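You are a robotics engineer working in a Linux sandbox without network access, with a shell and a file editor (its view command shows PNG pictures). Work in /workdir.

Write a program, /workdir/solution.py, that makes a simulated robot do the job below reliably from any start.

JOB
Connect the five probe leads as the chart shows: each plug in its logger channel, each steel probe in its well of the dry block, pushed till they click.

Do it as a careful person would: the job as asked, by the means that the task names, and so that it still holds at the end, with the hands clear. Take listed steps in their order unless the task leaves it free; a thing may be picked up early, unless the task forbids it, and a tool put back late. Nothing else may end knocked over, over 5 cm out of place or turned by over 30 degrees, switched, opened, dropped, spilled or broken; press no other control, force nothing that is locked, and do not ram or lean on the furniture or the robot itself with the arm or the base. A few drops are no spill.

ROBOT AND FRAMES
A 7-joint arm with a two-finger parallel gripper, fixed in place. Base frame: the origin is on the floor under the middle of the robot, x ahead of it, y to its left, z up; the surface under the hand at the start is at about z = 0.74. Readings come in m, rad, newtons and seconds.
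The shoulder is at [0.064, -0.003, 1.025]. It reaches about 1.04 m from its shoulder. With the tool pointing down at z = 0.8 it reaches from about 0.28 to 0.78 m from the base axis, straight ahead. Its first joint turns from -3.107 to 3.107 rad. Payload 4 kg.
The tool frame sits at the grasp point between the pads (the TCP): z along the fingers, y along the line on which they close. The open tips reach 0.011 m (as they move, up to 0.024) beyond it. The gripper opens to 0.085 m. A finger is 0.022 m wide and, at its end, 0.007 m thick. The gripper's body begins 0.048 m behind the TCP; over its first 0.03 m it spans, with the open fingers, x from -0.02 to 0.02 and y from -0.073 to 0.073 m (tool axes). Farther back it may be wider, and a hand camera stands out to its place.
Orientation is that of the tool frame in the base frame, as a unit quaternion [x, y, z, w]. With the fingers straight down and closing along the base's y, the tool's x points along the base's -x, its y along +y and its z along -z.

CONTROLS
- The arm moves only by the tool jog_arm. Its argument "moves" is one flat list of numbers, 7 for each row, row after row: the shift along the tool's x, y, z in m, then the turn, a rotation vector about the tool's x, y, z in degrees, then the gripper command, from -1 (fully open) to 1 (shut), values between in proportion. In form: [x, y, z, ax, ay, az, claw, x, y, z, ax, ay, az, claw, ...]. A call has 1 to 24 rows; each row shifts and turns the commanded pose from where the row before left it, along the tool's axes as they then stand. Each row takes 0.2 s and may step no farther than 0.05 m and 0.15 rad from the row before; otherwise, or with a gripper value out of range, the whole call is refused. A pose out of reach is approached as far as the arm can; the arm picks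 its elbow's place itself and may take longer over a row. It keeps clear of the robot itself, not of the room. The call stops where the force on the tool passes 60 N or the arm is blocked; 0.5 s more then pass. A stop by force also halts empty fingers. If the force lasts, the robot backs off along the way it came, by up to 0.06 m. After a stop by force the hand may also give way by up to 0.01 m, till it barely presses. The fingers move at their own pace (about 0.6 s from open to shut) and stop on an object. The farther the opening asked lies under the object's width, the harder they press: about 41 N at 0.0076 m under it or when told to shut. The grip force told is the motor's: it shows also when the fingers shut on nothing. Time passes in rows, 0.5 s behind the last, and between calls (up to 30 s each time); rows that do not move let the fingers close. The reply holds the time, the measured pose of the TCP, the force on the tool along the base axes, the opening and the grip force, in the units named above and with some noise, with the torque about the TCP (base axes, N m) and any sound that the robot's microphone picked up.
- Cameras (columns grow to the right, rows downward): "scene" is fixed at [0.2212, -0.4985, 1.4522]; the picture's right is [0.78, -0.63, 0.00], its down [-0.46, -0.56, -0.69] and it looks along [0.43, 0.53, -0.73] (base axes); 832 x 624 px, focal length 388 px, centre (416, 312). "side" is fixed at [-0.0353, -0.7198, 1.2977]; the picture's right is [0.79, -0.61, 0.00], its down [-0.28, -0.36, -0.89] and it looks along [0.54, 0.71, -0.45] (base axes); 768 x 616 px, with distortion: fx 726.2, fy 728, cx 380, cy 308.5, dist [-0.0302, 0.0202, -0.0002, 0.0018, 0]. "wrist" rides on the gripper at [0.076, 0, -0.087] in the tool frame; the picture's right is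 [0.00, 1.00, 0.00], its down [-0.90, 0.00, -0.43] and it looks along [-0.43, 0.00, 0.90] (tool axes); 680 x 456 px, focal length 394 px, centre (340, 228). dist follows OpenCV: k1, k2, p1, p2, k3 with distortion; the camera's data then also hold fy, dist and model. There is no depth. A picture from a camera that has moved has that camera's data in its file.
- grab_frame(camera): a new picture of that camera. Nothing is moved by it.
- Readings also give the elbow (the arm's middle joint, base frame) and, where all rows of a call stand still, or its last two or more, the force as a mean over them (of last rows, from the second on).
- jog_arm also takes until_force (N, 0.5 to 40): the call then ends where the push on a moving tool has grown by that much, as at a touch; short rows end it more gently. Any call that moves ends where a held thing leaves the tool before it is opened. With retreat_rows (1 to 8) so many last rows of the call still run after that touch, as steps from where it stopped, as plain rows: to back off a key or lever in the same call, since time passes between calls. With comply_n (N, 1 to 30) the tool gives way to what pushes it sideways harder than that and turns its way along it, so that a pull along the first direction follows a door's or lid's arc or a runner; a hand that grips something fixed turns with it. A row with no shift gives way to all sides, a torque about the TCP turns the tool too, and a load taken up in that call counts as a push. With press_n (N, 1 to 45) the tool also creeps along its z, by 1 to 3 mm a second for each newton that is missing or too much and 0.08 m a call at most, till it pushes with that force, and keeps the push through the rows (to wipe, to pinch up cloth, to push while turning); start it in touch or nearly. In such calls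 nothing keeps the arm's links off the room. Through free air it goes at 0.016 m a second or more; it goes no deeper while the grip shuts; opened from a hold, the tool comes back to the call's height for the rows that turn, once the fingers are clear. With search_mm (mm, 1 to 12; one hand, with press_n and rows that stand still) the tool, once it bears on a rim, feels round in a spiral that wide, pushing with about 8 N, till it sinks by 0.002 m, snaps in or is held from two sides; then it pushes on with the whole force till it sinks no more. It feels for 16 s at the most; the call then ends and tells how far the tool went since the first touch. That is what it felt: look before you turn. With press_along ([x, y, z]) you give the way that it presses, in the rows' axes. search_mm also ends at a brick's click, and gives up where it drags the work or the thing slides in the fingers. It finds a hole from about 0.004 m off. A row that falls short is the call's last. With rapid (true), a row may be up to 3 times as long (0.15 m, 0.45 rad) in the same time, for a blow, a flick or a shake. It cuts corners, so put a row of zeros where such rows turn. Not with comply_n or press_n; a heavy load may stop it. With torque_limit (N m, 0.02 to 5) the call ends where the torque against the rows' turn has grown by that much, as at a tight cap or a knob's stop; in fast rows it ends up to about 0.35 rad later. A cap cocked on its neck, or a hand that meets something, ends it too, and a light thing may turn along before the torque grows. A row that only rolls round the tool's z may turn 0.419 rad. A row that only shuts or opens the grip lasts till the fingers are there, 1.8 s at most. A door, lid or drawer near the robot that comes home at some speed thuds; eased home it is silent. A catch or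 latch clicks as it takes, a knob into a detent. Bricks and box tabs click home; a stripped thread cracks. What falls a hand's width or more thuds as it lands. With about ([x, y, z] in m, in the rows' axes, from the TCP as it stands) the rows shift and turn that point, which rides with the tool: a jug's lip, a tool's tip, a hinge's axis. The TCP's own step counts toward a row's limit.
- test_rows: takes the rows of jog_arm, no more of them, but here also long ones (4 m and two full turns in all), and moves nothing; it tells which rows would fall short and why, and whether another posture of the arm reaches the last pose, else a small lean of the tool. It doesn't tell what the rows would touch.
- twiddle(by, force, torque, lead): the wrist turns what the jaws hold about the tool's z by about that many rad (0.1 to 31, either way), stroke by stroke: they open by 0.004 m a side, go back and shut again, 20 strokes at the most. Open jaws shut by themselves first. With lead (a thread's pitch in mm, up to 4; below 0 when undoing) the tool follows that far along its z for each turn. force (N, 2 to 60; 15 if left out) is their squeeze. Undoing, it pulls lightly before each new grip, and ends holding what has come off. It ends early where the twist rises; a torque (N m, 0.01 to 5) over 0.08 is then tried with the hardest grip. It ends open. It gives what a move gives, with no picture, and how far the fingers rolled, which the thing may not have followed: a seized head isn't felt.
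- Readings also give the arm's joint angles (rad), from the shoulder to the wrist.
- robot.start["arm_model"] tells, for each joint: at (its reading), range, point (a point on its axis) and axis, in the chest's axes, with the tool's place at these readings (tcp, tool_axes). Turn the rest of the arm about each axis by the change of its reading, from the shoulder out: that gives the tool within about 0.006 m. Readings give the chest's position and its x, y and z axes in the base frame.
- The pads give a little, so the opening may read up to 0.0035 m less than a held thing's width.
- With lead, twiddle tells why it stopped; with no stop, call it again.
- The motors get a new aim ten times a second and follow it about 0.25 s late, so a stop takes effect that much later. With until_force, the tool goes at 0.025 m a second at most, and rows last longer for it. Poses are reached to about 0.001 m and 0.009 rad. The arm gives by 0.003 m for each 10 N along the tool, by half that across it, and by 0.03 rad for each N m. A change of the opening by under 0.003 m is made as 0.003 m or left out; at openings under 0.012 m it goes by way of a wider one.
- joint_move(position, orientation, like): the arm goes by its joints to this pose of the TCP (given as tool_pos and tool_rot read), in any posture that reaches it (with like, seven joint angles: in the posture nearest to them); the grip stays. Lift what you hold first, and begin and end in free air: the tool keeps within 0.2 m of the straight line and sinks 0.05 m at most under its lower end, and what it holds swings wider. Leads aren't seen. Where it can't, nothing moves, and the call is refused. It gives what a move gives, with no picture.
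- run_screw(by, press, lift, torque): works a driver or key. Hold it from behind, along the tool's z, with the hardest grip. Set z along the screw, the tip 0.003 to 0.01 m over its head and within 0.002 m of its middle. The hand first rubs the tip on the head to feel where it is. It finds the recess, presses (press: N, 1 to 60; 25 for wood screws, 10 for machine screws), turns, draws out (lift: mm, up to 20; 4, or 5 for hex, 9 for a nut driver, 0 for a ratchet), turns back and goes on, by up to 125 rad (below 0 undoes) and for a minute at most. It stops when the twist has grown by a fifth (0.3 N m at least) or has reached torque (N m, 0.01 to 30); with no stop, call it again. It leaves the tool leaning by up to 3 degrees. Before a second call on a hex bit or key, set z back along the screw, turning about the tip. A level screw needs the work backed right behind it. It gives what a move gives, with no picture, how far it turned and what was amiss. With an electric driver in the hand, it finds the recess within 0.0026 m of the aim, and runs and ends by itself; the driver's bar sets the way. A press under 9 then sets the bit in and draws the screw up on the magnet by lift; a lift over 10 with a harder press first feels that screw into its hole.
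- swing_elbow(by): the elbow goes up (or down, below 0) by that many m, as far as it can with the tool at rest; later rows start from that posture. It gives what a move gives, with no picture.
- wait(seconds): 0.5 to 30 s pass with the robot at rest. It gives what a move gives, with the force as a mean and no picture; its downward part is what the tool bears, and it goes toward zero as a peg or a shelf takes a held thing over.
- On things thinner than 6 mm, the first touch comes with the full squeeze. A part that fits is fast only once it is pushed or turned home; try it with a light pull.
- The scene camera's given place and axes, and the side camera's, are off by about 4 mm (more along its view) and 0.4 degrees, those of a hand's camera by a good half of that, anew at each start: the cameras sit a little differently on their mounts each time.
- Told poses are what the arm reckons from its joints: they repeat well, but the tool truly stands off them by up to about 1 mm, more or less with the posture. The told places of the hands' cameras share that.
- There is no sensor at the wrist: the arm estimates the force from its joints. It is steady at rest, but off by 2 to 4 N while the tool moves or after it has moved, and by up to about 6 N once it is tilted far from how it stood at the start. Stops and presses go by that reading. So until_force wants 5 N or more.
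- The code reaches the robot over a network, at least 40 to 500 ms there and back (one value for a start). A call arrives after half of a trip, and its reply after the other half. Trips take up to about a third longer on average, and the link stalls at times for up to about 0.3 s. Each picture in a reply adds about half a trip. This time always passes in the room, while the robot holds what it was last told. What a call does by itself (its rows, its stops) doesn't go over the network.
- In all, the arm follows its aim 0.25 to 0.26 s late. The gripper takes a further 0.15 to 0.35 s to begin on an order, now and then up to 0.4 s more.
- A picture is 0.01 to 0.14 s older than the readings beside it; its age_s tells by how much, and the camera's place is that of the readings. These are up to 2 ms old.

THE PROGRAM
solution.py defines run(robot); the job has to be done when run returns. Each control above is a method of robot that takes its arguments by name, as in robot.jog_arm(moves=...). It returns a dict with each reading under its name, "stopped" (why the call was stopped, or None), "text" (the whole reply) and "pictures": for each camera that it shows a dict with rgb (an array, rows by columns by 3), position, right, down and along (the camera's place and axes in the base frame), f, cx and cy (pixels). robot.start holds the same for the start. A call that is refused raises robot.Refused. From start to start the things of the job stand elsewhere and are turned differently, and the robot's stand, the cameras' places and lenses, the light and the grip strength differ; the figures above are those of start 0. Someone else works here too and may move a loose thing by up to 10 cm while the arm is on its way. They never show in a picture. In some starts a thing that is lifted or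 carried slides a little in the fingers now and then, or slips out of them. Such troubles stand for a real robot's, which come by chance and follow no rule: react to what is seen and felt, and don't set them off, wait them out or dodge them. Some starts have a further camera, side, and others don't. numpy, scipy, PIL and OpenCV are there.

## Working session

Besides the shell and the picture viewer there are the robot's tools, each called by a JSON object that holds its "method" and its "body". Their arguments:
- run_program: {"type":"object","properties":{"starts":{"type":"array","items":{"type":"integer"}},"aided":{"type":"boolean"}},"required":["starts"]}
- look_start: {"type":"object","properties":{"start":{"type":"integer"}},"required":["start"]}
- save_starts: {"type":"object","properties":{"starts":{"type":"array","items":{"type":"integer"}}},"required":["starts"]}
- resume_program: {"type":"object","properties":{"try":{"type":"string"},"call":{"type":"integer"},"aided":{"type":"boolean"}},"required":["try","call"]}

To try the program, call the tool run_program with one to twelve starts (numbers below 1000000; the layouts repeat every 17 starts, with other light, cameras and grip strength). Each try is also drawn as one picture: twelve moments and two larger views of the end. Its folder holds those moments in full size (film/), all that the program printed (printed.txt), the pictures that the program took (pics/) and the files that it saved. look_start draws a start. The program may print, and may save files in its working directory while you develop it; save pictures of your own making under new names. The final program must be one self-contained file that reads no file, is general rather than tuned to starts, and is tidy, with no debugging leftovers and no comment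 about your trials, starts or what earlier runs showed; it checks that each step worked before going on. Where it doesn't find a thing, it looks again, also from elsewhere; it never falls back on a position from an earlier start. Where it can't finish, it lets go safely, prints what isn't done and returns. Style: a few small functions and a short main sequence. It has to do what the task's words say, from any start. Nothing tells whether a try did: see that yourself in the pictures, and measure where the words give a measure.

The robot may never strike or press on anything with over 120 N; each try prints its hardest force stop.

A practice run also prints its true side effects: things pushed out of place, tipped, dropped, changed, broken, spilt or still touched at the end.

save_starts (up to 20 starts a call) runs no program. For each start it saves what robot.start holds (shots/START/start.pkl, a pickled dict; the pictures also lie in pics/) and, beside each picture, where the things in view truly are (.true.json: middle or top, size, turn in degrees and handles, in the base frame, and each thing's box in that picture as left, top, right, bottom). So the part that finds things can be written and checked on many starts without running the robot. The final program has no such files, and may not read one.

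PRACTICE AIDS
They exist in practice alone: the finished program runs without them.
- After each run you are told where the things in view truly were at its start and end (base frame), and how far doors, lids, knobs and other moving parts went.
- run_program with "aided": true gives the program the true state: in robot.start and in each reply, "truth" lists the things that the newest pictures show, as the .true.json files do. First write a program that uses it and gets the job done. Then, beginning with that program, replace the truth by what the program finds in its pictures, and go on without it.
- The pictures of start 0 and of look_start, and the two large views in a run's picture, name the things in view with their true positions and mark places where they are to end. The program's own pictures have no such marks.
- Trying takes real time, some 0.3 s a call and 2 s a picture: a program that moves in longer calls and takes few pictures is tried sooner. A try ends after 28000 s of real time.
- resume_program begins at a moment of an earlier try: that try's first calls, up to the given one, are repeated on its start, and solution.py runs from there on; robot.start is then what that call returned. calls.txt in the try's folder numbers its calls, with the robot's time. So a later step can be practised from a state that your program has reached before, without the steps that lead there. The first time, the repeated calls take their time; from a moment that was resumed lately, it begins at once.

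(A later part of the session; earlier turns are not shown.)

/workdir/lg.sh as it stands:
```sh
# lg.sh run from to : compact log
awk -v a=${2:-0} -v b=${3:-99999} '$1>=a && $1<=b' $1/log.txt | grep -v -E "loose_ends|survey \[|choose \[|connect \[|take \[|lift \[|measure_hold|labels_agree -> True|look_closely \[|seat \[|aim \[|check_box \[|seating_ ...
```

{"method": "run_program", "body": {"starts": [54,55,56,58,59,60,61,62,63,64,65,66]}}

```text
start 54: the program ran to its end; ended at 1182 s after 609 calls; force stops 0; side effects: none; picture: runs/034_start54/film.png
truly, at the start (base frame, m): red lead middle [0.325, 0.441, 0.744]; red plug middle [0.29, 0.353, 0.747], turned -57.0 degrees; red probe middle [0.299, 0.311, 0.747], turned -57.0 degrees; yellow lead middle [0.849, 0.26, 0.743]; yellow plug middle [0.73, 0.207, 0.747], turned -57.0 degrees; yellow probe middle [0.739, 0.165, 0.747], turned -57.0 degrees; green lead middle [0.266, 0.526, 0.743]; green plug middle [0.16, 0.451, 0.747], turned -46.0 degrees; green probe middle [0.177, 0.411, 0.747], turned -46.0 degrees; blue lead middle [0.904, 0.157, 0.743]; blue plug middle [0.777, 0.126, 0.747], turned -67.0 degrees; blue probe middle [0.778, 0.083, 0.747], turned -67.0 degrees; white lead middle [0.215, 0.701, 0.743]; white plug middle [0.164, 0.581, 0.747], turned -14.0 degrees; white probe middle [0.2, 0.556, 0.747], turned -14.0 degrees
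truly, at the end (base frame, m): red lead middle [0.342, 0.28, 0.755]; red plug middle [0.337, 0.452, 0.782], turned 133.0 degrees; red probe middle [0.507, 0.199, 0.782], turned -59.0 degrees; yellow lead middle [0.323, 0.28, 0.76]; yellow plug middle [0.365, 0.422, 0.782], turned 135.0 degrees; yellow probe middle [0.466, 0.268, 0.782], turned 121.0 degrees; green lead middle [0.396, 0.222, 0.762]; green plug middle [0.392, 0.393, 0.782], turned 133.0 degrees; green probe middle [0.549, 0.13, 0.782], turned 121.0 degrees; blue lead middle [0.355, 0.237, 0.76]; blue plug middle [0.42, 0.364, 0.782], turned -45.0 degrees; blue probe middle [0.486, 0.233, 0.782], turned 121.0 degrees; white lead middle [0.402, 0.188, 0.764]; white plug middle [0.447, 0.335, 0.782], turned 134.0 degrees; white probe middle [0.528, 0.165, 0.782], turned 121.0 degrees; probe logger middle [0.44, 0.438, 0.783], turned -47.0 degrees
All five leads are connected.
 calls 609 pics 141 t 1181.7 real 2110 cpu 60

start 55: the program ran to its end; ended at 1146 s after 557 calls; force stops 0; side effects: none; picture: runs/034_start55/film.png
truly, at the start (base frame, m): red lead middle [0.494, 0.196, 0.743]; red plug middle [0.363, 0.193, 0.747], turned -80.0 degrees; red probe middle [0.355, 0.151, 0.747], turned -80.0 degrees; yellow lead middle [0.502, -0.364, 0.743]; yellow plug middle [0.371, -0.357, 0.747], turned -84.0 degrees; yellow probe middle [0.36, -0.399, 0.747], turned -84.0 degrees; green lead middle [0.602, 0.412, 0.743]; green plug middle [0.471, 0.405, 0.747], turned -78.0 degrees; green probe middle [0.464, 0.363, 0.747], turned -78.0 degrees; blue lead middle [0.656, -0.466, 0.743]; blue plug middle [0.528, -0.44, 0.747], turned -93.0 degrees; blue probe middle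 [0.511, -0.48, 0.747], turned -93.0 degrees; white lead middle [0.456, 0.345, 0.743]; white plug middle [0.33, 0.31, 0.747], turned -66.0 degrees; white probe middle [0.333, 0.268, 0.747], turned -66.0 degrees; probe logger middle [0.511, 0.057, 0.783], turned -83.0 degrees
truly, at the end (base frame, m): red lead middle [0.363, -0.019, 0.764]; red plug middle [0.437, 0.128, 0.782], turned -83.0 degrees; red probe middle [0.434, -0.177, 0.782], turned 85.0 degrees; yellow lead middle [0.331, -0.001, 0.756]; yellow plug middle [0.44, 0.088, 0.782], turned 98.0 degrees; yellow probe middle [0.44, -0.097, 0.782], turned 85.0 degrees; green lead middle [0.363, -0.099, 0.791]; green plug middle [0.446, 0.049, 0.782], turned -84.0 degrees; green probe middle [0.427, -0.256, 0.782], turned 85.0 degrees; blue lead middle [0.329, -0.091, 0.77]; blue plug middle [0.451, 0.009, 0.782], turned 97.0 degrees; blue probe middle [0.437, -0.137, 0.782], turned -94.0 degrees; white lead middle [0.331, -0.103, 0.766]; white plug middle [0.454, -0.03, 0.782], turned -83.0 degrees; white probe middle [0.431, -0.217, 0.782], turned 85.0 degrees; dry block middle [0.484, -0.181, 0.791], turned -94.0 degrees
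All five leads are connected.
 calls 557 pics 132 t 1146.2 real 2063 cpu 59

start 56: the program ran to its end; ended at 1075 s after 534 calls; force stops 0; side effects: none; picture: runs/034_start56/film.png
truly, at the start (base frame, m): red lead middle [0.457, 0.202, 0.743]; red plug middle [0.346, 0.162, 0.747], turned -83.0 degrees; red probe middle [0.335, 0.121, 0.747], turned -83.0 degrees; yellow lead middle [0.459, -0.244, 0.744]; yellow plug middle [0.351, -0.165, 0.747], turned -107.0 degrees; yellow probe middle [0.325, -0.198, 0.747], turned -107.0 degrees; green lead middle [0.451, 0.41, 0.743]; green plug middle [0.326, 0.373, 0.747], turned -64.0 degrees; green probe middle [0.329, 0.33, 0.747], turned -64.0 degrees; blue lead middle [0.452, -0.309, 0.743]; blue plug middle [0.324, -0.334, 0.747], turned -70.0 degrees; blue probe middle [0.323, -0.377, 0.747], turned -70.0 degrees; white lead middle [0.672, 0.304, 0.743]; white plug middle [0.557, 0.366, 0.747], turned -109.0 degrees; white probe middle [0.53, 0.333, 0.747], turned -109.0 degrees; dry block middle [0.525, -0.13, 0.791], turned -90.0 degrees
truly, at the end (base frame, m): red lead middle [0.38, 0.029, 0.756]; red plug middle [0.466, 0.179, 0.782], turned 86.0 degrees; red probe middle [0.475, -0.13, 0.782], turned 90.0 degrees; yellow lead middle [0.356, 0.061, 0.771]; yellow plug middle [0.463, 0.139, 0.782], turned -94.0 degrees; yellow probe middle [0.474, -0.05, 0.782], turned 90.0 degrees; green lead middle [0.389, -0.049, 0.78]; green plug middle [0.46, 0.099, 0.782], turned -95.0 degrees; green probe middle [0.474, -0.21, 0.782], turned 90.0 degrees; blue lead middle [0.35, -0.015, 0.76]; blue plug middle [0.458, 0.059, 0.782], turned 87.0 degrees; blue probe middle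 [0.474, -0.09, 0.782], turned 90.0 degrees; white lead middle [0.362, -0.076, 0.763]; white plug middle [0.455, 0.019, 0.782], turned -94.0 degrees; white probe middle [0.475, -0.17, 0.782], turned 90.0 degrees; dry block middle [0.525, -0.13, 0.791], turned -90.0 degrees
All five leads are connected.
 calls 534 pics 127 t 1075.4 real 1916 cpu 57

start 58: the program ran to its end; ended at 1099 s after 561 calls; force stops 0; side effects: none; picture: runs/034_start58/film.png
truly, at the start (base frame, m): red lead middle [0.29, 0.645, 0.743]; red plug middle [0.185, 0.579, 0.747], turned -56.0 degrees; red probe middle [0.194, 0.537, 0.747], turned -56.0 degrees; yellow lead middle [0.555, 0.178, 0.743]; yellow plug middle [0.424, 0.153, 0.747], turned -59.0 degrees; yellow probe middle [0.432, 0.111, 0.747], turned -59.0 degrees; green lead middle [0.129, 0.653, 0.743]; green plug middle [0.002, 0.621, 0.747], turned -67.0 degrees; green probe middle [0.004, 0.578, 0.747], turned -67.0 degrees; blue lead middle [0.691, 0.144, 0.743]; blue plug middle [0.596, 0.055, 0.747], turned -38.0 degrees; blue probe middle [0.618, 0.018, 0.747], turned -38.0 degrees; white lead middle [0.173, 0.606, 0.744]; white plug middle [0.09, 0.525, 0.747], turned -62.0 degrees; white probe middle [0.095, 0.483, 0.747], turned -62.0 degrees; probe logger middle [0.288, 0.43, 0.783], turned -19.0 degrees
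truly, at the end (base frame, m): red lead middle [0.272, 0.26, 0.772]; red plug middle [0.191, 0.395, 0.782], turned -18.0 degrees; red probe middle [0.452, 0.259, 0.782], turned 130.0 degrees; yellow lead middle [0.243, 0.269, 0.769]; yellow plug middle [0.229, 0.382, 0.782], turned -21.0 degrees; yellow probe middle [0.401, 0.32, 0.782], turned 131.0 degrees; green lead middle [0.335, 0.216, 0.768]; green plug middle [0.267, 0.368, 0.782], turned 162.0 degrees; green probe middle [0.505, 0.199, 0.782], turned -49.0 degrees; blue lead middle [0.296, 0.218, 0.771]; blue plug middle [0.304, 0.355, 0.782], turned 161.0 degrees; blue probe middle [0.426, 0.289, 0.782], turned -49.0 degrees; white lead middle [0.361, 0.186, 0.76]; white plug middle [0.342, 0.342, 0.782], turned 160.0 degrees; white probe middle [0.479, 0.229, 0.782], turned 131.0 degrees; probe logger middle [0.288, 0.43, 0.783], turned -19.0 degrees
All five leads are connected.
wl:-2.0 calls 561 pics 132 t 1099.3 real 1977 cpu 58

start 59: the program ran to its end; ended at 1102 s after 556 calls; force stops 0; side effects: none; picture: runs/034_start59/film.png
truly, at the start (base frame, m): red lead middle [0.318, 0.445, 0.744]; red plug middle [0.223, 0.366, 0.747], turned -56.0 degrees; red probe middle [0.233, 0.324, 0.747], turned -56.0 degrees; yellow lead middle [0.779, 0.13, 0.743]; yellow plug middle [0.669, 0.059, 0.747], turned -49.0 degrees; yellow probe middle [0.684, 0.019, 0.747], turned -49.0 degrees; green lead middle [0.289, 0.706, 0.743]; green plug middle [0.175, 0.643, 0.747], turned -52.0 degrees; green probe middle [0.188, 0.602, 0.747], turned -52.0 degrees; blue lead middle [0.737, 0.017, 0.743]; blue plug middle [0.655, -0.087, 0.747], turned -7.0 degrees; blue probe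 middle [0.693, -0.107, 0.747], turned -7.0 degrees; white lead middle [0.325, 0.524, 0.743]; white plug middle [0.196, 0.5, 0.747], turned -70.0 degrees; white probe middle [0.195, 0.457, 0.747], turned -70.0 degrees; dry block middle [0.57, 0.164, 0.791], turned -67.0 degrees
truly, at the end (base frame, m): red lead middle [0.344, 0.183, 0.758]; red plug middle [0.295, 0.331, 0.782], turned 143.0 degrees; red probe middle [0.524, 0.145, 0.782], turned 112.0 degrees; yellow lead middle [0.335, 0.212, 0.764]; yellow plug middle [0.326, 0.306, 0.782], turned 143.0 degrees; yellow probe middle [0.493, 0.219, 0.782], turned 113.0 degrees; green lead middle [0.378, 0.129, 0.771]; green plug middle [0.357, 0.281, 0.782], turned -37.0 degrees; green probe middle [0.555, 0.071, 0.782], turned 112.0 degrees; blue lead middle [0.367, 0.13, 0.755]; blue plug middle [0.389, 0.257, 0.781], turned -39.0 degrees; blue probe middle [0.509, 0.182, 0.782], turned 113.0 degrees; white lead middle [0.378, 0.108, 0.768]; white plug middle [0.421, 0.234, 0.782], turned -38.0 degrees; white probe middle [0.539, 0.108, 0.782], turned 113.0 degrees; dry block middle [0.57, 0.164, 0.791], turned -67.0 degrees
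All five leads are connected.
 calls 556 pics 126 t 1101.8 real 1968 cpu 58

start 60: the program ran to its end; ended at 1363 s after 569 calls; force stops 0; side effects: none; picture: runs/034_start60/film.png
truly, at the start (base frame, m): red lead middle [0.212, 0.521, 0.743]; red plug middle [0.183, 0.397, 0.747], turned -12.0 degrees; red probe middle [0.219, 0.374, 0.747], turned -12.0 degrees; yellow lead middle [0.582, 0.214, 0.743]; yellow plug middle [0.467, 0.147, 0.747], turned -32.0 degrees; yellow probe middle [0.493, 0.112, 0.747], turned -32.0 degrees; green lead middle [0.119, 0.722, 0.743]; green plug middle [0.034, 0.623, 0.747], turned -32.0 degrees; green probe middle [0.06, 0.589, 0.747], turned -32.0 degrees; blue lead middle [0.761, 0.225, 0.743]; blue plug middle [0.676, 0.126, 0.747], turned -32.0 degrees; blue probe middle [0.702, 0.092, 0.747], turned -32.0 degrees; white lead middle [0.317, 0.744, 0.743]; white plug middle [0.194, 0.702, 0.747], turned -62.0 degrees; white probe middle [0.199, 0.659, 0.747], turned -62.0 degrees; probe logger middle [0.352, 0.494, 0.783], turned -44.0 degrees
truly, at the end (base frame, m): red lead middle [0.304, 0.351, 0.762]; red plug middle [0.249, 0.503, 0.782], turned -44.0 degrees; red probe middle [0.461, 0.275, 0.782], turned 126.0 degrees; yellow lead middle [0.267, 0.336, 0.755]; yellow plug middle [0.278, 0.475, 0.782], turned 137.0 degrees; yellow probe middle [0.414, 0.34, 0.782], turned -54.0 degrees; green lead middle [0.356, 0.294, 0.775]; green plug middle [0.306, 0.447, 0.782], turned 135.0 degrees; green probe middle [0.509, 0.211, 0.782], turned 126.0 degrees; blue lead middle [0.296, 0.291, 0.756]; blue plug middle [0.335, 0.419, 0.782], turned 136.0 degrees; blue probe middle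 [0.438, 0.307, 0.782], turned 126.0 degrees; white lead middle [0.344, 0.252, 0.765]; white plug middle [0.363, 0.392, 0.782], turned -45.0 degrees; white probe middle [0.485, 0.243, 0.782], turned 126.0 degrees; dry block middle [0.502, 0.305, 0.791], turned -54.0 degrees
All five leads are connected.
 calls 569 pics 130 t 1362.5 real 2300 cpu 59

start 61: the program ran to its end; ended at 1293 s after 655 calls; force stops 0; side effects: none; picture: runs/034_start61/film.png
truly, at the start (base frame, m): red lead middle [0.506, 0.207, 0.743]; red plug middle [0.38, 0.175, 0.747], turned -67.0 degrees; red probe middle [0.381, 0.132, 0.747], turned -67.0 degrees; yellow lead middle [0.478, -0.385, 0.743]; yellow plug middle [0.368, -0.315, 0.747], turned -114.0 degrees; yellow probe middle [0.338, -0.345, 0.747], turned -114.0 degrees; green lead middle [0.469, 0.423, 0.743]; green plug middle [0.34, 0.405, 0.747], turned -73.0 degrees; green probe middle [0.337, 0.362, 0.747], turned -73.0 degrees; blue lead middle [0.628, -0.457, 0.743]; blue plug middle [0.507, -0.408, 0.748], turned -103.0 degrees; blue probe middle [0.483, -0.443, 0.747], turned -103.0 degrees; white lead middle [0.628, 0.33, 0.743]; white plug middle [0.498, 0.322, 0.747], turned -78.0 degrees; white probe middle [0.492, 0.28, 0.747], turned -78.0 degrees; probe logger middle [0.496, 0.056, 0.783], turned -92.0 degrees
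truly, at the end (base frame, m): red lead middle [0.363, -0.003, 0.759]; red plug middle [0.435, 0.139, 0.782], turned -93.0 degrees; red probe middle [0.445, -0.175, 0.782], turned 74.0 degrees; yellow lead middle [0.343, 0.012, 0.77]; yellow plug middle [0.433, 0.099, 0.782], turned 88.0 degrees; yellow probe middle [0.466, -0.098, 0.782], turned 74.0 degrees; green lead middle [0.356, -0.086, 0.765]; green plug middle [0.431, 0.059, 0.782], turned -92.0 degrees; green probe middle [0.423, -0.252, 0.782], turned 74.0 degrees; blue lead middle [0.332, -0.048, 0.766]; blue plug middle [0.43, 0.019, 0.782], turned -93.0 degrees; blue probe middle [0.455, -0.136, 0.782], turned 74.0 degrees; white lead middle [0.328, -0.108, 0.758]; white plug middle [0.427, -0.021, 0.782], turned -92.0 degrees; white probe middle [0.434, -0.213, 0.782], turned 74.0 degrees; dry block middle [0.493, -0.188, 0.791], turned -106.0 degrees
Trying again: the fingers did not get down to the yellow lead.
Trying again: the fingers did not get down to the yellow lead.
All five leads are connected.
wl:None calls 655 pics 161 t 1293.0 real 2183 cpu 70

start 62: the program ran to its end; ended at 3230 s after 1427 calls; force stops 0; side effects: tp green lead plug on the floor; tp green lead probe on the floor; picture: runs/034_start62/film.png
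truly, at the start (base frame, m): red lead middle [0.83, 0.245, 0.743]; red plug middle [0.709, 0.288, 0.747], turned -107.0 degrees; red probe middle [0.683, 0.254, 0.747], turned -107.0 degrees; yellow lead middle [0.797, -0.293, 0.743]; yellow plug middle [0.669, -0.268, 0.747], turned -92.0 degrees; yellow probe middle [0.652, -0.307, 0.747], turned -92.0 degrees; green lead middle [0.771, 0.435, 0.744]; green plug middle [0.644, 0.464, 0.747], turned -94.0 degrees; green probe middle [0.625, 0.425, 0.747], turned -94.0 degrees; blue lead middle [0.575, -0.259, 0.743]; blue plug middle [0.459, -0.23, 0.747], turned -54.0 degrees; blue probe middle [0.471, -0.271, 0.747], turned -54.0 degrees; white lead middle [0.691, 0.404, 0.743]; white plug middle [0.562, 0.38, 0.747], turned -70.0 degrees; white probe middle [0.562, 0.337, 0.747], turned -70.0 degrees; dry block middle [0.666, -0.137, 0.791], turned -83.0 degrees
truly, at the end (base frame, m): red lead middle [0.492, 0.351, 0.752]; red plug middle [0.468, 0.48, 0.748], turned 165.0 degrees; red probe middle [0.414, 0.239, 0.747], turned 175.0 degrees; yellow lead middle [0.758, -0.148, 0.795]; yellow plug middle [0.636, -0.249, 0.747], turned 98.0 degrees; yellow probe middle [0.641, -0.011, 0.835], turned 65.0 degrees; green lead middle [0.322, 0.636, 0.005]; green plug middle [0.428, 0.519, 0.008], turned -160.0 degrees; green probe middle [0.249, 0.501, 0.008], turned -159.0 degrees; blue lead middle [0.506, 0.321, 0.76]; blue plug middle [0.396, 0.323, 0.673], turned -61.0 degrees; blue probe middle [0.553, 0.222, 0.748], turned 134.0 degrees; white lead middle [0.696, 0.413, 0.743]; white plug middle [0.569, 0.369, 0.748], turned -68.0 degrees; white probe middle [0.571, 0.353, 0.748], turned -68.0 degrees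; probe logger middle [0.648, 0.089, 0.783], turned -85.0 degrees
Trying again: the arm did not get through (stopped in row 5: the held thing left the tool; the commanded pose is now the measured one).
Trying again: the fingers did not get down to the white lead.
Trying again: an end of the blue lead cannot be taken where it was seen.
Trying again: another cable was gripped with the red lead.
Not connected: red plug, red probe, yellow plug, yellow probe, green plug, green probe, blue plug, blue probe, white plug, white probe.
 calls 1427 pics 425 t 3229.8 real 3899 cpu 221

start 63: the program ran to its end; ended at 1258 s after 555 calls; force stops 0; side effects: none; picture: runs/034_start63/film.png
truly, at the start (base frame, m): red lead middle [0.278, 0.539, 0.745]; red plug middle [0.235, 0.45, 0.747], turned -49.0 degrees; red probe middle [0.25, 0.41, 0.747], turned -49.0 degrees; yellow lead middle [0.662, 0.154, 0.743]; yellow plug middle [0.541, 0.105, 0.747], turned -60.0 degrees; yellow probe middle [0.547, 0.063, 0.747], turned -60.0 degrees; green lead middle [0.21, 0.749, 0.743]; green plug middle [0.112, 0.663, 0.747], turned -39.0 degrees; green probe middle [0.134, 0.625, 0.747], turned -39.0 degrees; blue lead middle [0.744, 0.183, 0.744]; blue plug middle [0.643, 0.103, 0.747], turned -47.0 degrees; blue probe middle [0.661, 0.061, 0.747], turned -42.0 degrees; white lead middle [0.381, 0.713, 0.743]; white plug middle [0.256, 0.675, 0.747], turned -64.0 degrees; white probe middle [0.259, 0.633, 0.747], turned -64.0 degrees; probe logger middle [0.383, 0.436, 0.783], turned -46.0 degrees
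truly, at the end (base frame, m): red lead middle [0.345, 0.289, 0.752]; red plug middle [0.28, 0.448, 0.782], turned -46.0 degrees; red probe middle [0.511, 0.248, 0.782], turned 136.0 degrees; yellow lead middle [0.305, 0.285, 0.756]; yellow plug middle [0.308, 0.419, 0.782], turned 135.0 degrees; yellow probe middle [0.453, 0.304, 0.782], turned 136.0 degrees; green lead middle [0.395, 0.237, 0.773]; green plug middle [0.336, 0.391, 0.782], turned -47.0 degrees; green probe middle [0.568, 0.193, 0.782], turned 136.0 degrees; blue lead middle [0.343, 0.235, 0.756]; blue plug middle [0.364, 0.361, 0.782], turned 134.0 degrees; blue probe middle [0.482, 0.276, 0.782], turned 136.0 degrees; white lead middle [0.394, 0.2, 0.76]; white plug middle [0.39, 0.332, 0.782], turned -45.0 degrees; white probe middle [0.539, 0.22, 0.782], turned 136.0 degrees; dry block middle [0.545, 0.284, 0.791], turned -44.0 degrees
All five leads are connected.
 calls 555 pics 128 t 1257.8 real 2096 cpu 57

start 64: the program ran to its end; ended at 1193 s after 570 calls; force stops 0; side effects: none; picture: runs/034_start64/film.png
truly, at the start (base frame, m): red lead middle [0.473, 0.13, 0.743]; red plug middle [0.349, 0.092, 0.747], turned -65.0 degrees; red probe middle [0.352, 0.049, 0.747], turned -65.0 degrees; yellow lead middle [0.457, -0.282, 0.812]; yellow plug middle [0.379, -0.28, 0.747], turned -79.0 degrees; yellow probe middle [0.372, -0.322, 0.747], turned -79.0 degrees; green lead middle [0.487, 0.33, 0.743]; green plug middle [0.359, 0.355, 0.747], turned -92.0 degrees; green probe middle [0.342, 0.316, 0.747], turned -92.0 degrees; blue lead middle [0.48, -0.4, 0.743]; blue plug middle [0.351, -0.38, 0.747], turned -90.0 degrees; blue probe middle [0.336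, -0.42, 0.747], turned -90.0 degrees; white lead middle [0.472, 0.197, 0.743]; white plug middle [0.366, 0.218, 0.747], turned -125.0 degrees; white probe middle [0.331, 0.194, 0.747], turned -125.0 degrees; dry block middle [0.513, -0.229, 0.791], turned -81.0 degrees
truly, at the end (base frame, m): red lead middle [0.356, -0.097, 0.759]; red plug middle [0.413, 0.071, 0.782], turned 94.0 degrees; red probe middle [0.463, -0.237, 0.782], turned -80.0 degrees; yellow lead middle [0.378, -0.094, 0.764]; yellow plug middle [0.415, 0.031, 0.781], turned 91.0 degrees; yellow probe middle [0.45, -0.158, 0.782], turned 98.0 degrees; green lead middle [0.36, -0.169, 0.768]; green plug middle [0.417, -0.009, 0.782], turned 94.0 degrees; green probe middle [0.477, -0.316, 0.782], turned 99.0 degrees; blue lead middle [0.329, -0.173, 0.77]; blue plug middle [0.421, -0.048, 0.782], turned 94.0 degrees; blue probe middle [0.456, -0.198, 0.782], turned -80.0 degrees; white lead middle [0.363, -0.203, 0.78]; white plug middle [0.423, -0.088, 0.782], turned 93.0 degrees; white probe middle [0.47, -0.277, 0.782], turned 99.0 degrees; dry block middle [0.513, -0.229, 0.791], turned -81.0 degrees
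All five leads are connected.
 calls 570 pics 132 t 1192.5 real 2060 cpu 59

start 65: the program ran to its end; ended at 1152 s after 581 calls; force stops 0; side effects: none; picture: runs/034_start65/film.png
truly, at the start (base frame, m): red lead middle [0.621, 0.209, 0.743]; red plug middle [0.491, 0.23, 0.747], turned -90.0 degrees; red probe middle [0.476, 0.19, 0.747], turned -90.0 degrees; yellow lead middle [0.688, -0.367, 0.743]; yellow plug middle [0.562, -0.328, 0.747], turned -98.0 degrees; yellow probe middle [0.542, -0.366, 0.747], turned -98.0 degrees; green lead middle [0.678, 0.343, 0.743]; green plug middle [0.55, 0.386, 0.747], turned -102.0 degrees; green probe middle [0.537, 0.348, 0.747], turned -97.0 degrees; blue lead middle [0.555, -0.269, 0.794]; blue plug middle [0.449, -0.275, 0.747], turned -74.0 degrees; blue probe middle [0.445, -0.318, 0.747], turned -74.0 degrees; white lead middle [0.73, 0.273, 0.744]; white plug middle [0.619, 0.296, 0.747], turned -83.0 degrees; white probe middle [0.571, 0.264, 0.747], turned -90.0 degrees; probe logger middle [0.573, 0.053, 0.783], turned -87.0 degrees
truly, at the end (base frame, m): red lead middle [0.442, -0.037, 0.761]; red plug middle [0.503, 0.129, 0.782], turned 94.0 degrees; red probe middle [0.564, -0.177, 0.782], turned 87.0 degrees; yellow lead middle [0.431, -0.012, 0.76]; yellow plug middle [0.505, 0.089, 0.782], turned -86.0 degrees; yellow probe middle [0.567, -0.097, 0.782], turned 87.0 degrees; green lead middle [0.455, -0.104, 0.777]; green plug middle [0.508, 0.049, 0.782], turned -87.0 degrees; green probe middle [0.561, -0.257, 0.782], turned 87.0 degrees; blue lead middle [0.419, -0.053, 0.759]; blue plug middle [0.51, 0.009, 0.782], turned -78.0 degrees; blue probe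 middle [0.566, -0.137, 0.782], turned 88.0 degrees; white lead middle [0.435, -0.137, 0.76]; white plug middle [0.511, -0.031, 0.782], turned -86.0 degrees; white probe middle [0.562, -0.217, 0.782], turned 87.0 degrees; dry block middle [0.614, -0.179, 0.791], turned -92.0 degrees
All five leads are connected.
wl:None calls 581 pics 136 t 1151.8 real 2019 cpu 61

start 66: the program ran to its end; ended at 1085 s after 550 calls; force stops 0; side effects: none; picture: runs/034_start66/film.png
truly, at the start (base frame, m): red lead middle [0.499, 0.142, 0.804]; red plug middle [0.432, 0.206, 0.747], turned -118.0 degrees; red probe middle [0.4, 0.177, 0.747], turned -118.0 degrees; yellow lead middle [0.496, -0.314, 0.743]; yellow plug middle [0.363, -0.319, 0.747], turned -74.0 degrees; yellow probe middle [0.36, -0.362, 0.747], turned -74.0 degrees; green lead middle [0.615, 0.397, 0.743]; green plug middle [0.484, 0.398, 0.747], turned -82.0 degrees; green probe middle [0.475, 0.356, 0.747], turned -82.0 degrees; blue lead middle [0.644, -0.461, 0.743]; blue plug middle [0.527, -0.403, 0.747], turned -108.0 degrees; blue probe middle [0.5, -0.436, 0.747], turned -108.0 degrees; white lead middle [0.624, 0.26, 0.743]; white plug middle [0.499, 0.296, 0.747], turned -97.0 degrees; white probe middle [0.479, 0.258, 0.747], turned -97.0 degrees; probe logger middle [0.52, 0.057, 0.783], turned -86.0 degrees
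truly, at the end (base frame, m): red lead middle [0.36, -0.012, 0.764]; red plug middle [0.45, 0.132, 0.782], turned 95.0 degrees; red probe middle [0.418, -0.172, 0.782], turned 83.0 degrees; yellow lead middle [0.331, 0.007, 0.754]; yellow plug middle [0.451, 0.092, 0.782], turned 96.0 degrees; yellow probe middle [0.428, -0.093, 0.782], turned 83.0 degrees; green lead middle [0.336, -0.092, 0.764]; green plug middle [0.455, 0.052, 0.782], turned 95.0 degrees; green probe middle [0.409, -0.251, 0.782], turned 83.0 degrees; blue lead middle [0.326, -0.039, 0.76]; blue plug middle [0.457, 0.013, 0.782], turned 94.0 degrees; blue probe middle [0.422, -0.132, 0.782], turned 83.0 degrees; white lead middle [0.333, -0.105, 0.772]; white plug middle [0.46, -0.027, 0.782], turned -87.0 degrees; white probe middle [0.414, -0.212, 0.782], turned 83.0 degrees; dry block middle [0.468, -0.178, 0.791], turned -97.0 degrees
All five leads are connected.
 calls 550 pics 128 t 1085.0 real 1964 cpu 57
```

```bash
cd /workdir; W=220 bash lg.sh runs/034_start62 0 135 | grep -v -E "long_pin| \. \[" | cut -c1-220
```

```text
 2 16.4 find_boxes [ ]
 3 20.8 . SWIVEL [0.377, 0.215, -0.969, 1.482, 0.175, 1.597, 2.499] [0.2015, 0.313, 1.118]
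 4 20.8 view 1 P([0.2015 0.313 1.118 ] y0.70 t-0.05 r-0.03) q3,7 -0.969 2.499
 6 23.6 view 2 P([0.3686 0.1478 1.119 ] y-0.00 t-0.06 r-0.02) q3,7 -0.67 2.595
 8 26.3 view 3 P([ 0.392 -0.0859 1.1215] y-0.70 t-0.05 r-0.03) q3,7 -0.332 2.649
 8 26.3 find_box [ [ ] plug]
 8 26.3 find_box -> B(plug [0.599 0.086] 4.62)
 8 26.3 find_box [ [ ] probe]
 8 26.3 find_box -> B(probe [ 0.6167 -0.1432] 7.07)
 10 48.9 view 4 P([ 0.6184 -0.1438 0.9901] y-0.65 t-0.00 r0.00) q3,7 -0.309 2.621
 13 52.7 view 5 P([ 0.5481 -0.1522 1.0009] y-0.70 t0.10 r-0.00) q3,7 -0.318 2.573
 15 54.5 view 6 P([ 0.569 -0.149 0.8996] y-0.69 t0.10 r-0.00) q3,7 -0.297 2.513
 18 59.9 view 7 P([0.6008 0.0846 0.9896] y-0.24 t-0.00 r-0.00) q3,7 -0.469 2.548
 21 64.5 view 8 P([0.5312 0.0805 1.0007] y-0.24 t0.10 r-0.00) q3,7 -0.504 2.491
 23 66.3 view 9 P([0.551 0.0812 0.9003] y-0.23 t0.10 r0.00) q3,7 -0.431 2.436
 23 66.3 [B(plug [0.5984 0.0845] 4.85) B(probe [ 0.6161 -0.1428] 6.94)] Lens(mount=array([ 0.0027, 0.0004, -0.001 , 0.0017, 0.0024, 0.0026]), table_colour=array([104.0239, 108.354 , 98.4946], dtype=float32))
 23 66.3 study_chart [ ]
 26 71.5 view 10 P([0.6558 0.0353 1.1208] y-0.15 t0.62 r0.00) q3,7 -0.459 2.569
 26 71.5 read_chart -> [Chart(foot=array([ 0.8181, -0.0186, 0.746 ]), yaw=np.float64(0.004707577107056115)) {('red', 'plug'): 0, ('red', 'probe'): 2, ('yellow', 'plug'): 1, ('yellow', 'probe'): 0, ('green', 'plug'): 2, (
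 29 75.9 view 11 P([0.6453 0.3358 1.0486] y0.11 t0.11 r0.04) q3,7 -0.504 2.63
 31 78.5 view 12 P([0.4706 0.2872 1.0501] y0.19 t0.00 r0.00) q3,7 -0.618 2.492
 33 81.7 view 13 P([ 0.4862 -0.0283 1.0512] y-0.48 t-0.00 r0.00) q3,7 -0.436 2.595
 35 85.3 view 14 P([ 0.5479 -0.3455 1.0504] y-1.04 t0.00 r-0.01) q3,7 -0.188 2.658
 37 88.4 view 15 P([ 0.7302 -0.3579 1.0509] y-0.88 t0.35 r0.15) q3,7 -0.194 2.69
 37 88.4 find_front_edge -> [[ 0.4282 -0.0483 0.74 ] 0.0680]
 37 88.4 OPT red [(6.7, 0, 1881), (5.3, 0, 1127)]
 37 88.4 OPT yellow [(9.0, 0, 1352)]
 37 88.4 OPT green [(9.3, 0, 1257), (7.4, 0, 911)]
 37 88.4 OPT blue [(11.3, 0, 443), (11.8, 0, 438)]
 37 88.4 OPT white [(11.3, 0, 396), (13.3, 0, 292)]
 37 88.4 choose -> [G(E(red [0.699 0.25 ] y2.87 q1881) P([0.7043 0.2504 0.7694] y-3.42 t0.00 r0.08) direct=False c6.66) [0.7104 0.2883 0.747 ]]
 41 106.6 view 16 P([0.7039 0.2513 0.8802] y-3.42 t-0.02 r0.06) q3,7 0.131 -0.646
 46 121.9 view 17 P([0.7045 0.2524 0.8798] y-0.29 t0.01 r-0.06) q3,7 -0.218 2.41
 46 121.9 look_closely -> G(E(red [0.6988 0.25 ] y2.86 q2084) P([0.7041 0.2503 0.7694] y-0.28 t0.00 r-0.08) direct=False c7.46)
 50 132.8 take -> G(E(red [0.6988 0.25 ] y2.86 q2084) P([0.704 0.2502 0.7701] y-0.29 t-0.00 r-0.08) direct=False c7.46)
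 52 134.8 view 18 P([0.7035 0.2506 0.7992] y-0.29 t-0.00 r-0.08) q3,7 -0.215 2.389
 54 137.2 view 19 P([0.7035 0.2505 0.8301] y-0.29 t-0.00 r-0.08) q3,7 -0.216 2.4
 56 140.0 view 20 P([0.7046 0.2503 0.8704] y-0.28 t0.02 r-0.07) q3,7 -0.216 2.407
 56 140.0 lift -> H(red plug [0.0199 0. 0.0232] t-0.003)
 56 140.0 set_down [ G(E(red [0.6988 0.25 ] y2.86 q2084) P([0.704 0.2502 0.7701] y-0.29 t-0.00 r-0.08) direct=False c7.46) [0.7104 0.2883 0.747 ]]
 56 140.0 landing_spot -> [0.5455 0.2762 0.74 ]
 59 156.3 set_down -> [0.5455 0.2762 0.74 ]
 59 156.3 connect -> [red [0.5455 0.2762 0.74 ]]
 62 160.4 view 21 P([0.5325 0.274 1.0103] y0.11 t-0.00 r-0.00) q3,7 -0.346 2.594
 62 160.4 OPT red [(9.9, 0, 1022)]
 66 165.8 view 22 P([0.6462 0.3367 1.0498] y0.11 t0.11 r0.05) q3,7 -0.309 2.665
 68 168.5 view 23 P([0.4705 0.2853 1.0507] y0.19 t-0.00 r0.00) q3,7 -0.408 2.58
 70 171.8 view 24 P([ 0.487 -0.0279 1.0486] y-0.49 t-0.00 r0.00) q3,7 -0.175 2.672
 72 175.4 view 25 P([ 0.5496 -0.3451 1.0507] y-1.03 t0.00 r0.00) q3,7 0.037 2.742
 74 178.4 view 26 P([ 0.7291 -0.3581 1.0494] y-0.88 t0.35 r0.15) q3,7 0.01 2.73
 74 178.4 OPT red [(6.6, 0, 1291), (6.7, 0, 876)]
 74 178.4 OPT yellow [(9.1, 0, 1372)]
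 74 178.4 OPT green [(9.2, 0, 1176), (7.7, 0, 876)]
 74 178.4 OPT blue [(9.9, 0, 514), (10.8, 0, 484)]
 74 178.4 OPT white [(11.6, 0, 381), (12.1, 0, 348)]
 74 178.4 choose -> [G(E(blue [ 0.4584 -0.2303] y3.82 q484) P([ 0.4623 -0.2272 0.768 ] y-2.46 t0.00 r0.00) direct=False c8.46) [ 0.4822 -0.2629 0.747 ]]
 77 189.8 view 27 P([ 0.4636 -0.2275 0.8781] y-2.46 t-0.00 r0.00) q3,7 0.33 1.393
 77 189.8 look_closely -> G(E(blue [ 0.4583 -0.2307] y3.84 q1110) P([ 0.4622 -0.2274 0.768 ] y-2.44 t0.00 r0.00) direct=False c8.38)
 83 201.1 take -> G(E(blue [ 0.4583 -0.2307] y3.84 q1110) P([ 0.4622 -0.2274 0.7681] y-2.45 t0.00 r0.01) direct=False c8.38)
 85 203.8 view 28 P([ 0.462 -0.2277 0.7976] y-2.45 t0.00 r0.01) q3,7 0.281 1.456
 87 206.3 view 29 P([ 0.4615 -0.2268 0.8282] y-2.45 t0.00 r0.01) q3,7 0.321 1.45
 89 209.1 view 30 P([ 0.4626 -0.2278 0.8689] y-2.45 t0.00 r0.01) q3,7 0.339 1.419
 89 209.1 lift -> H(blue plug [-0.02 0. 0.0211] t0.002)
 89 209.1 set_down [ G(E(blue [ 0.4583 -0.2307] y3.84 q1110) P([ 0.4622 -0.2274 0.7681] y-2.45 t0.00 r0.01) direct=False c8.38) [ 0.4822 -0.2629 0.747 ]]
 89 209.1 landing_spot -> [ 0.5914 -0.3625 0.74 ]
 92 227.3 set_down -> [ 0.5914 -0.3625 0.74 ]
 92 227.3 connect -> [blue [ 0.5914 -0.3625 0.74 ]]
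 95 233.0 view 31 P([ 0.5845 -0.3514 1.0103] y-1.00 t-0.00 r0.00) q3,7 0.155 2.78
 95 233.0 OPT blue [(10.9, 0, 720)]
 99 239.7 view 32 P([ 0.7291 -0.3591 1.0502] y-0.88 t0.35 r0.15) q3,7 0.119 2.761
 101 242.3 view 33 P([ 0.5487 -0.3453 1.0501] y-1.03 t-0.00 r-0.00) q3,7 0.161 2.777
 103 246.5 view 34 P([ 0.4876 -0.0279 1.0512] y-0.49 t0.00 r0.00) q3,7 -0.045 2.707
 105 249.7 view 35 P([0.4693 0.2875 1.0507] y0.19 t0.00 r0.00) q3,7 -0.295 2.615
 107 252.4 view 36 P([0.6465 0.3358 1.0501] y0.11 t0.11 r0.05) q3,7 -0.208 2.69
 107 252.4 OPT red [(6.6, 0, 1404), (6.7, 0, 892)]
 107 252.4 OPT yellow [(9.1, 0, 1188)]
 107 252.4 OPT green [(9.3, 0, 1192), (7.5, 0, 901)]
 107 252.4 OPT blue [(7.9, 0, 599), (10.7, 0, 465)]
 107 252.4 OPT white [(10.3, 0, 431), (10.5, 0, 430)]
 107 252.4 choose -> [G(E(blue [ 0.4798 -0.2616] y4.01 q465) P([ 0.483 -0.2578 0.768 ] y-2.27 t0.00 r0.00) direct=False c8.01) [ 0.5767 -0.3804 0.747 ]]
 110 264.7 view 37 P([ 0.4831 -0.2585 0.8783] y-2.27 t0.00 r-0.00) q3,7 0.251 1.573
 112 273.0 . SWIVEL [0.012, 0.602, 1.002, 1.368, -0.503, 1.44, -1.306] [0.4828, -0.2583, 1.0148]
 114 274.6 view 38 P([ 0.4827 -0.2582 0.8773] y-5.42 t0.00 r0.00) q3,7 0.916 -1.178
 118 284.6 view 39 P([ 0.4846 -0.2566 0.8778] y-2.26 t0.00 r-0.00) q3,7 0.258 1.58
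 118 284.6 look_closely -> G(E(blue [ 0.48 -0.2619] y4.02 q1398) P([ 0.4832 -0.2581 0.768 ] y-2.26 t0.00 r0.00) direct=False c8.03)
 122 294.1 take -> G(E(blue [ 0.48 -0.2619] y4.02 q1398) P([ 0.4837 -0.2581 0.7676] y-2.26 t-0.00 r0.00) direct=False c8.03)
 124 296.0 view 40 P([ 0.4833 -0.2589 0.7979] y-2.26 t-0.00 r0.00) q3,7 0.229 1.618
 126 298.4 view 41 P([ 0.4834 -0.2576 0.8273] y-2.25 t0.00 r-0.00) q3,7 0.236 1.607
 128 301.2 view 42 P([ 0.4841 -0.2579 0.868 ] y-2.26 t0.00 r-0.00) q3,7 0.246 1.58
 128 301.2 lift -> H(blue plug [-0.0203 -0. 0.0206] t-0.000)
 128 301.2 set_down [ G(E(blue [ 0.48 -0.2619] y4.02 q1398) P([ 0.4837 -0.2581 0.7676] y-2.26 t-0.00 r0.00) direct=False c8.03) [ 0.5767 -0.3804 0.747 ]]
 128 301.2 landing_spot -> [ 0.5184 -0.2394 0.74 ]
 131 312.8 set_down -> [ 0.5184 -0.2394 0.74 ]
 131 312.8 connect -> [blue [ 0.5184 -0.2394 0.74 ]]
 134 319.2 view 43 P([ 0.5089 -0.2279 1.0096] y-0.88 t0.01 r0.00) q3,7 -0.033 2.719
 134 319.2 OPT blue [(10.8, 0, 775)]
```

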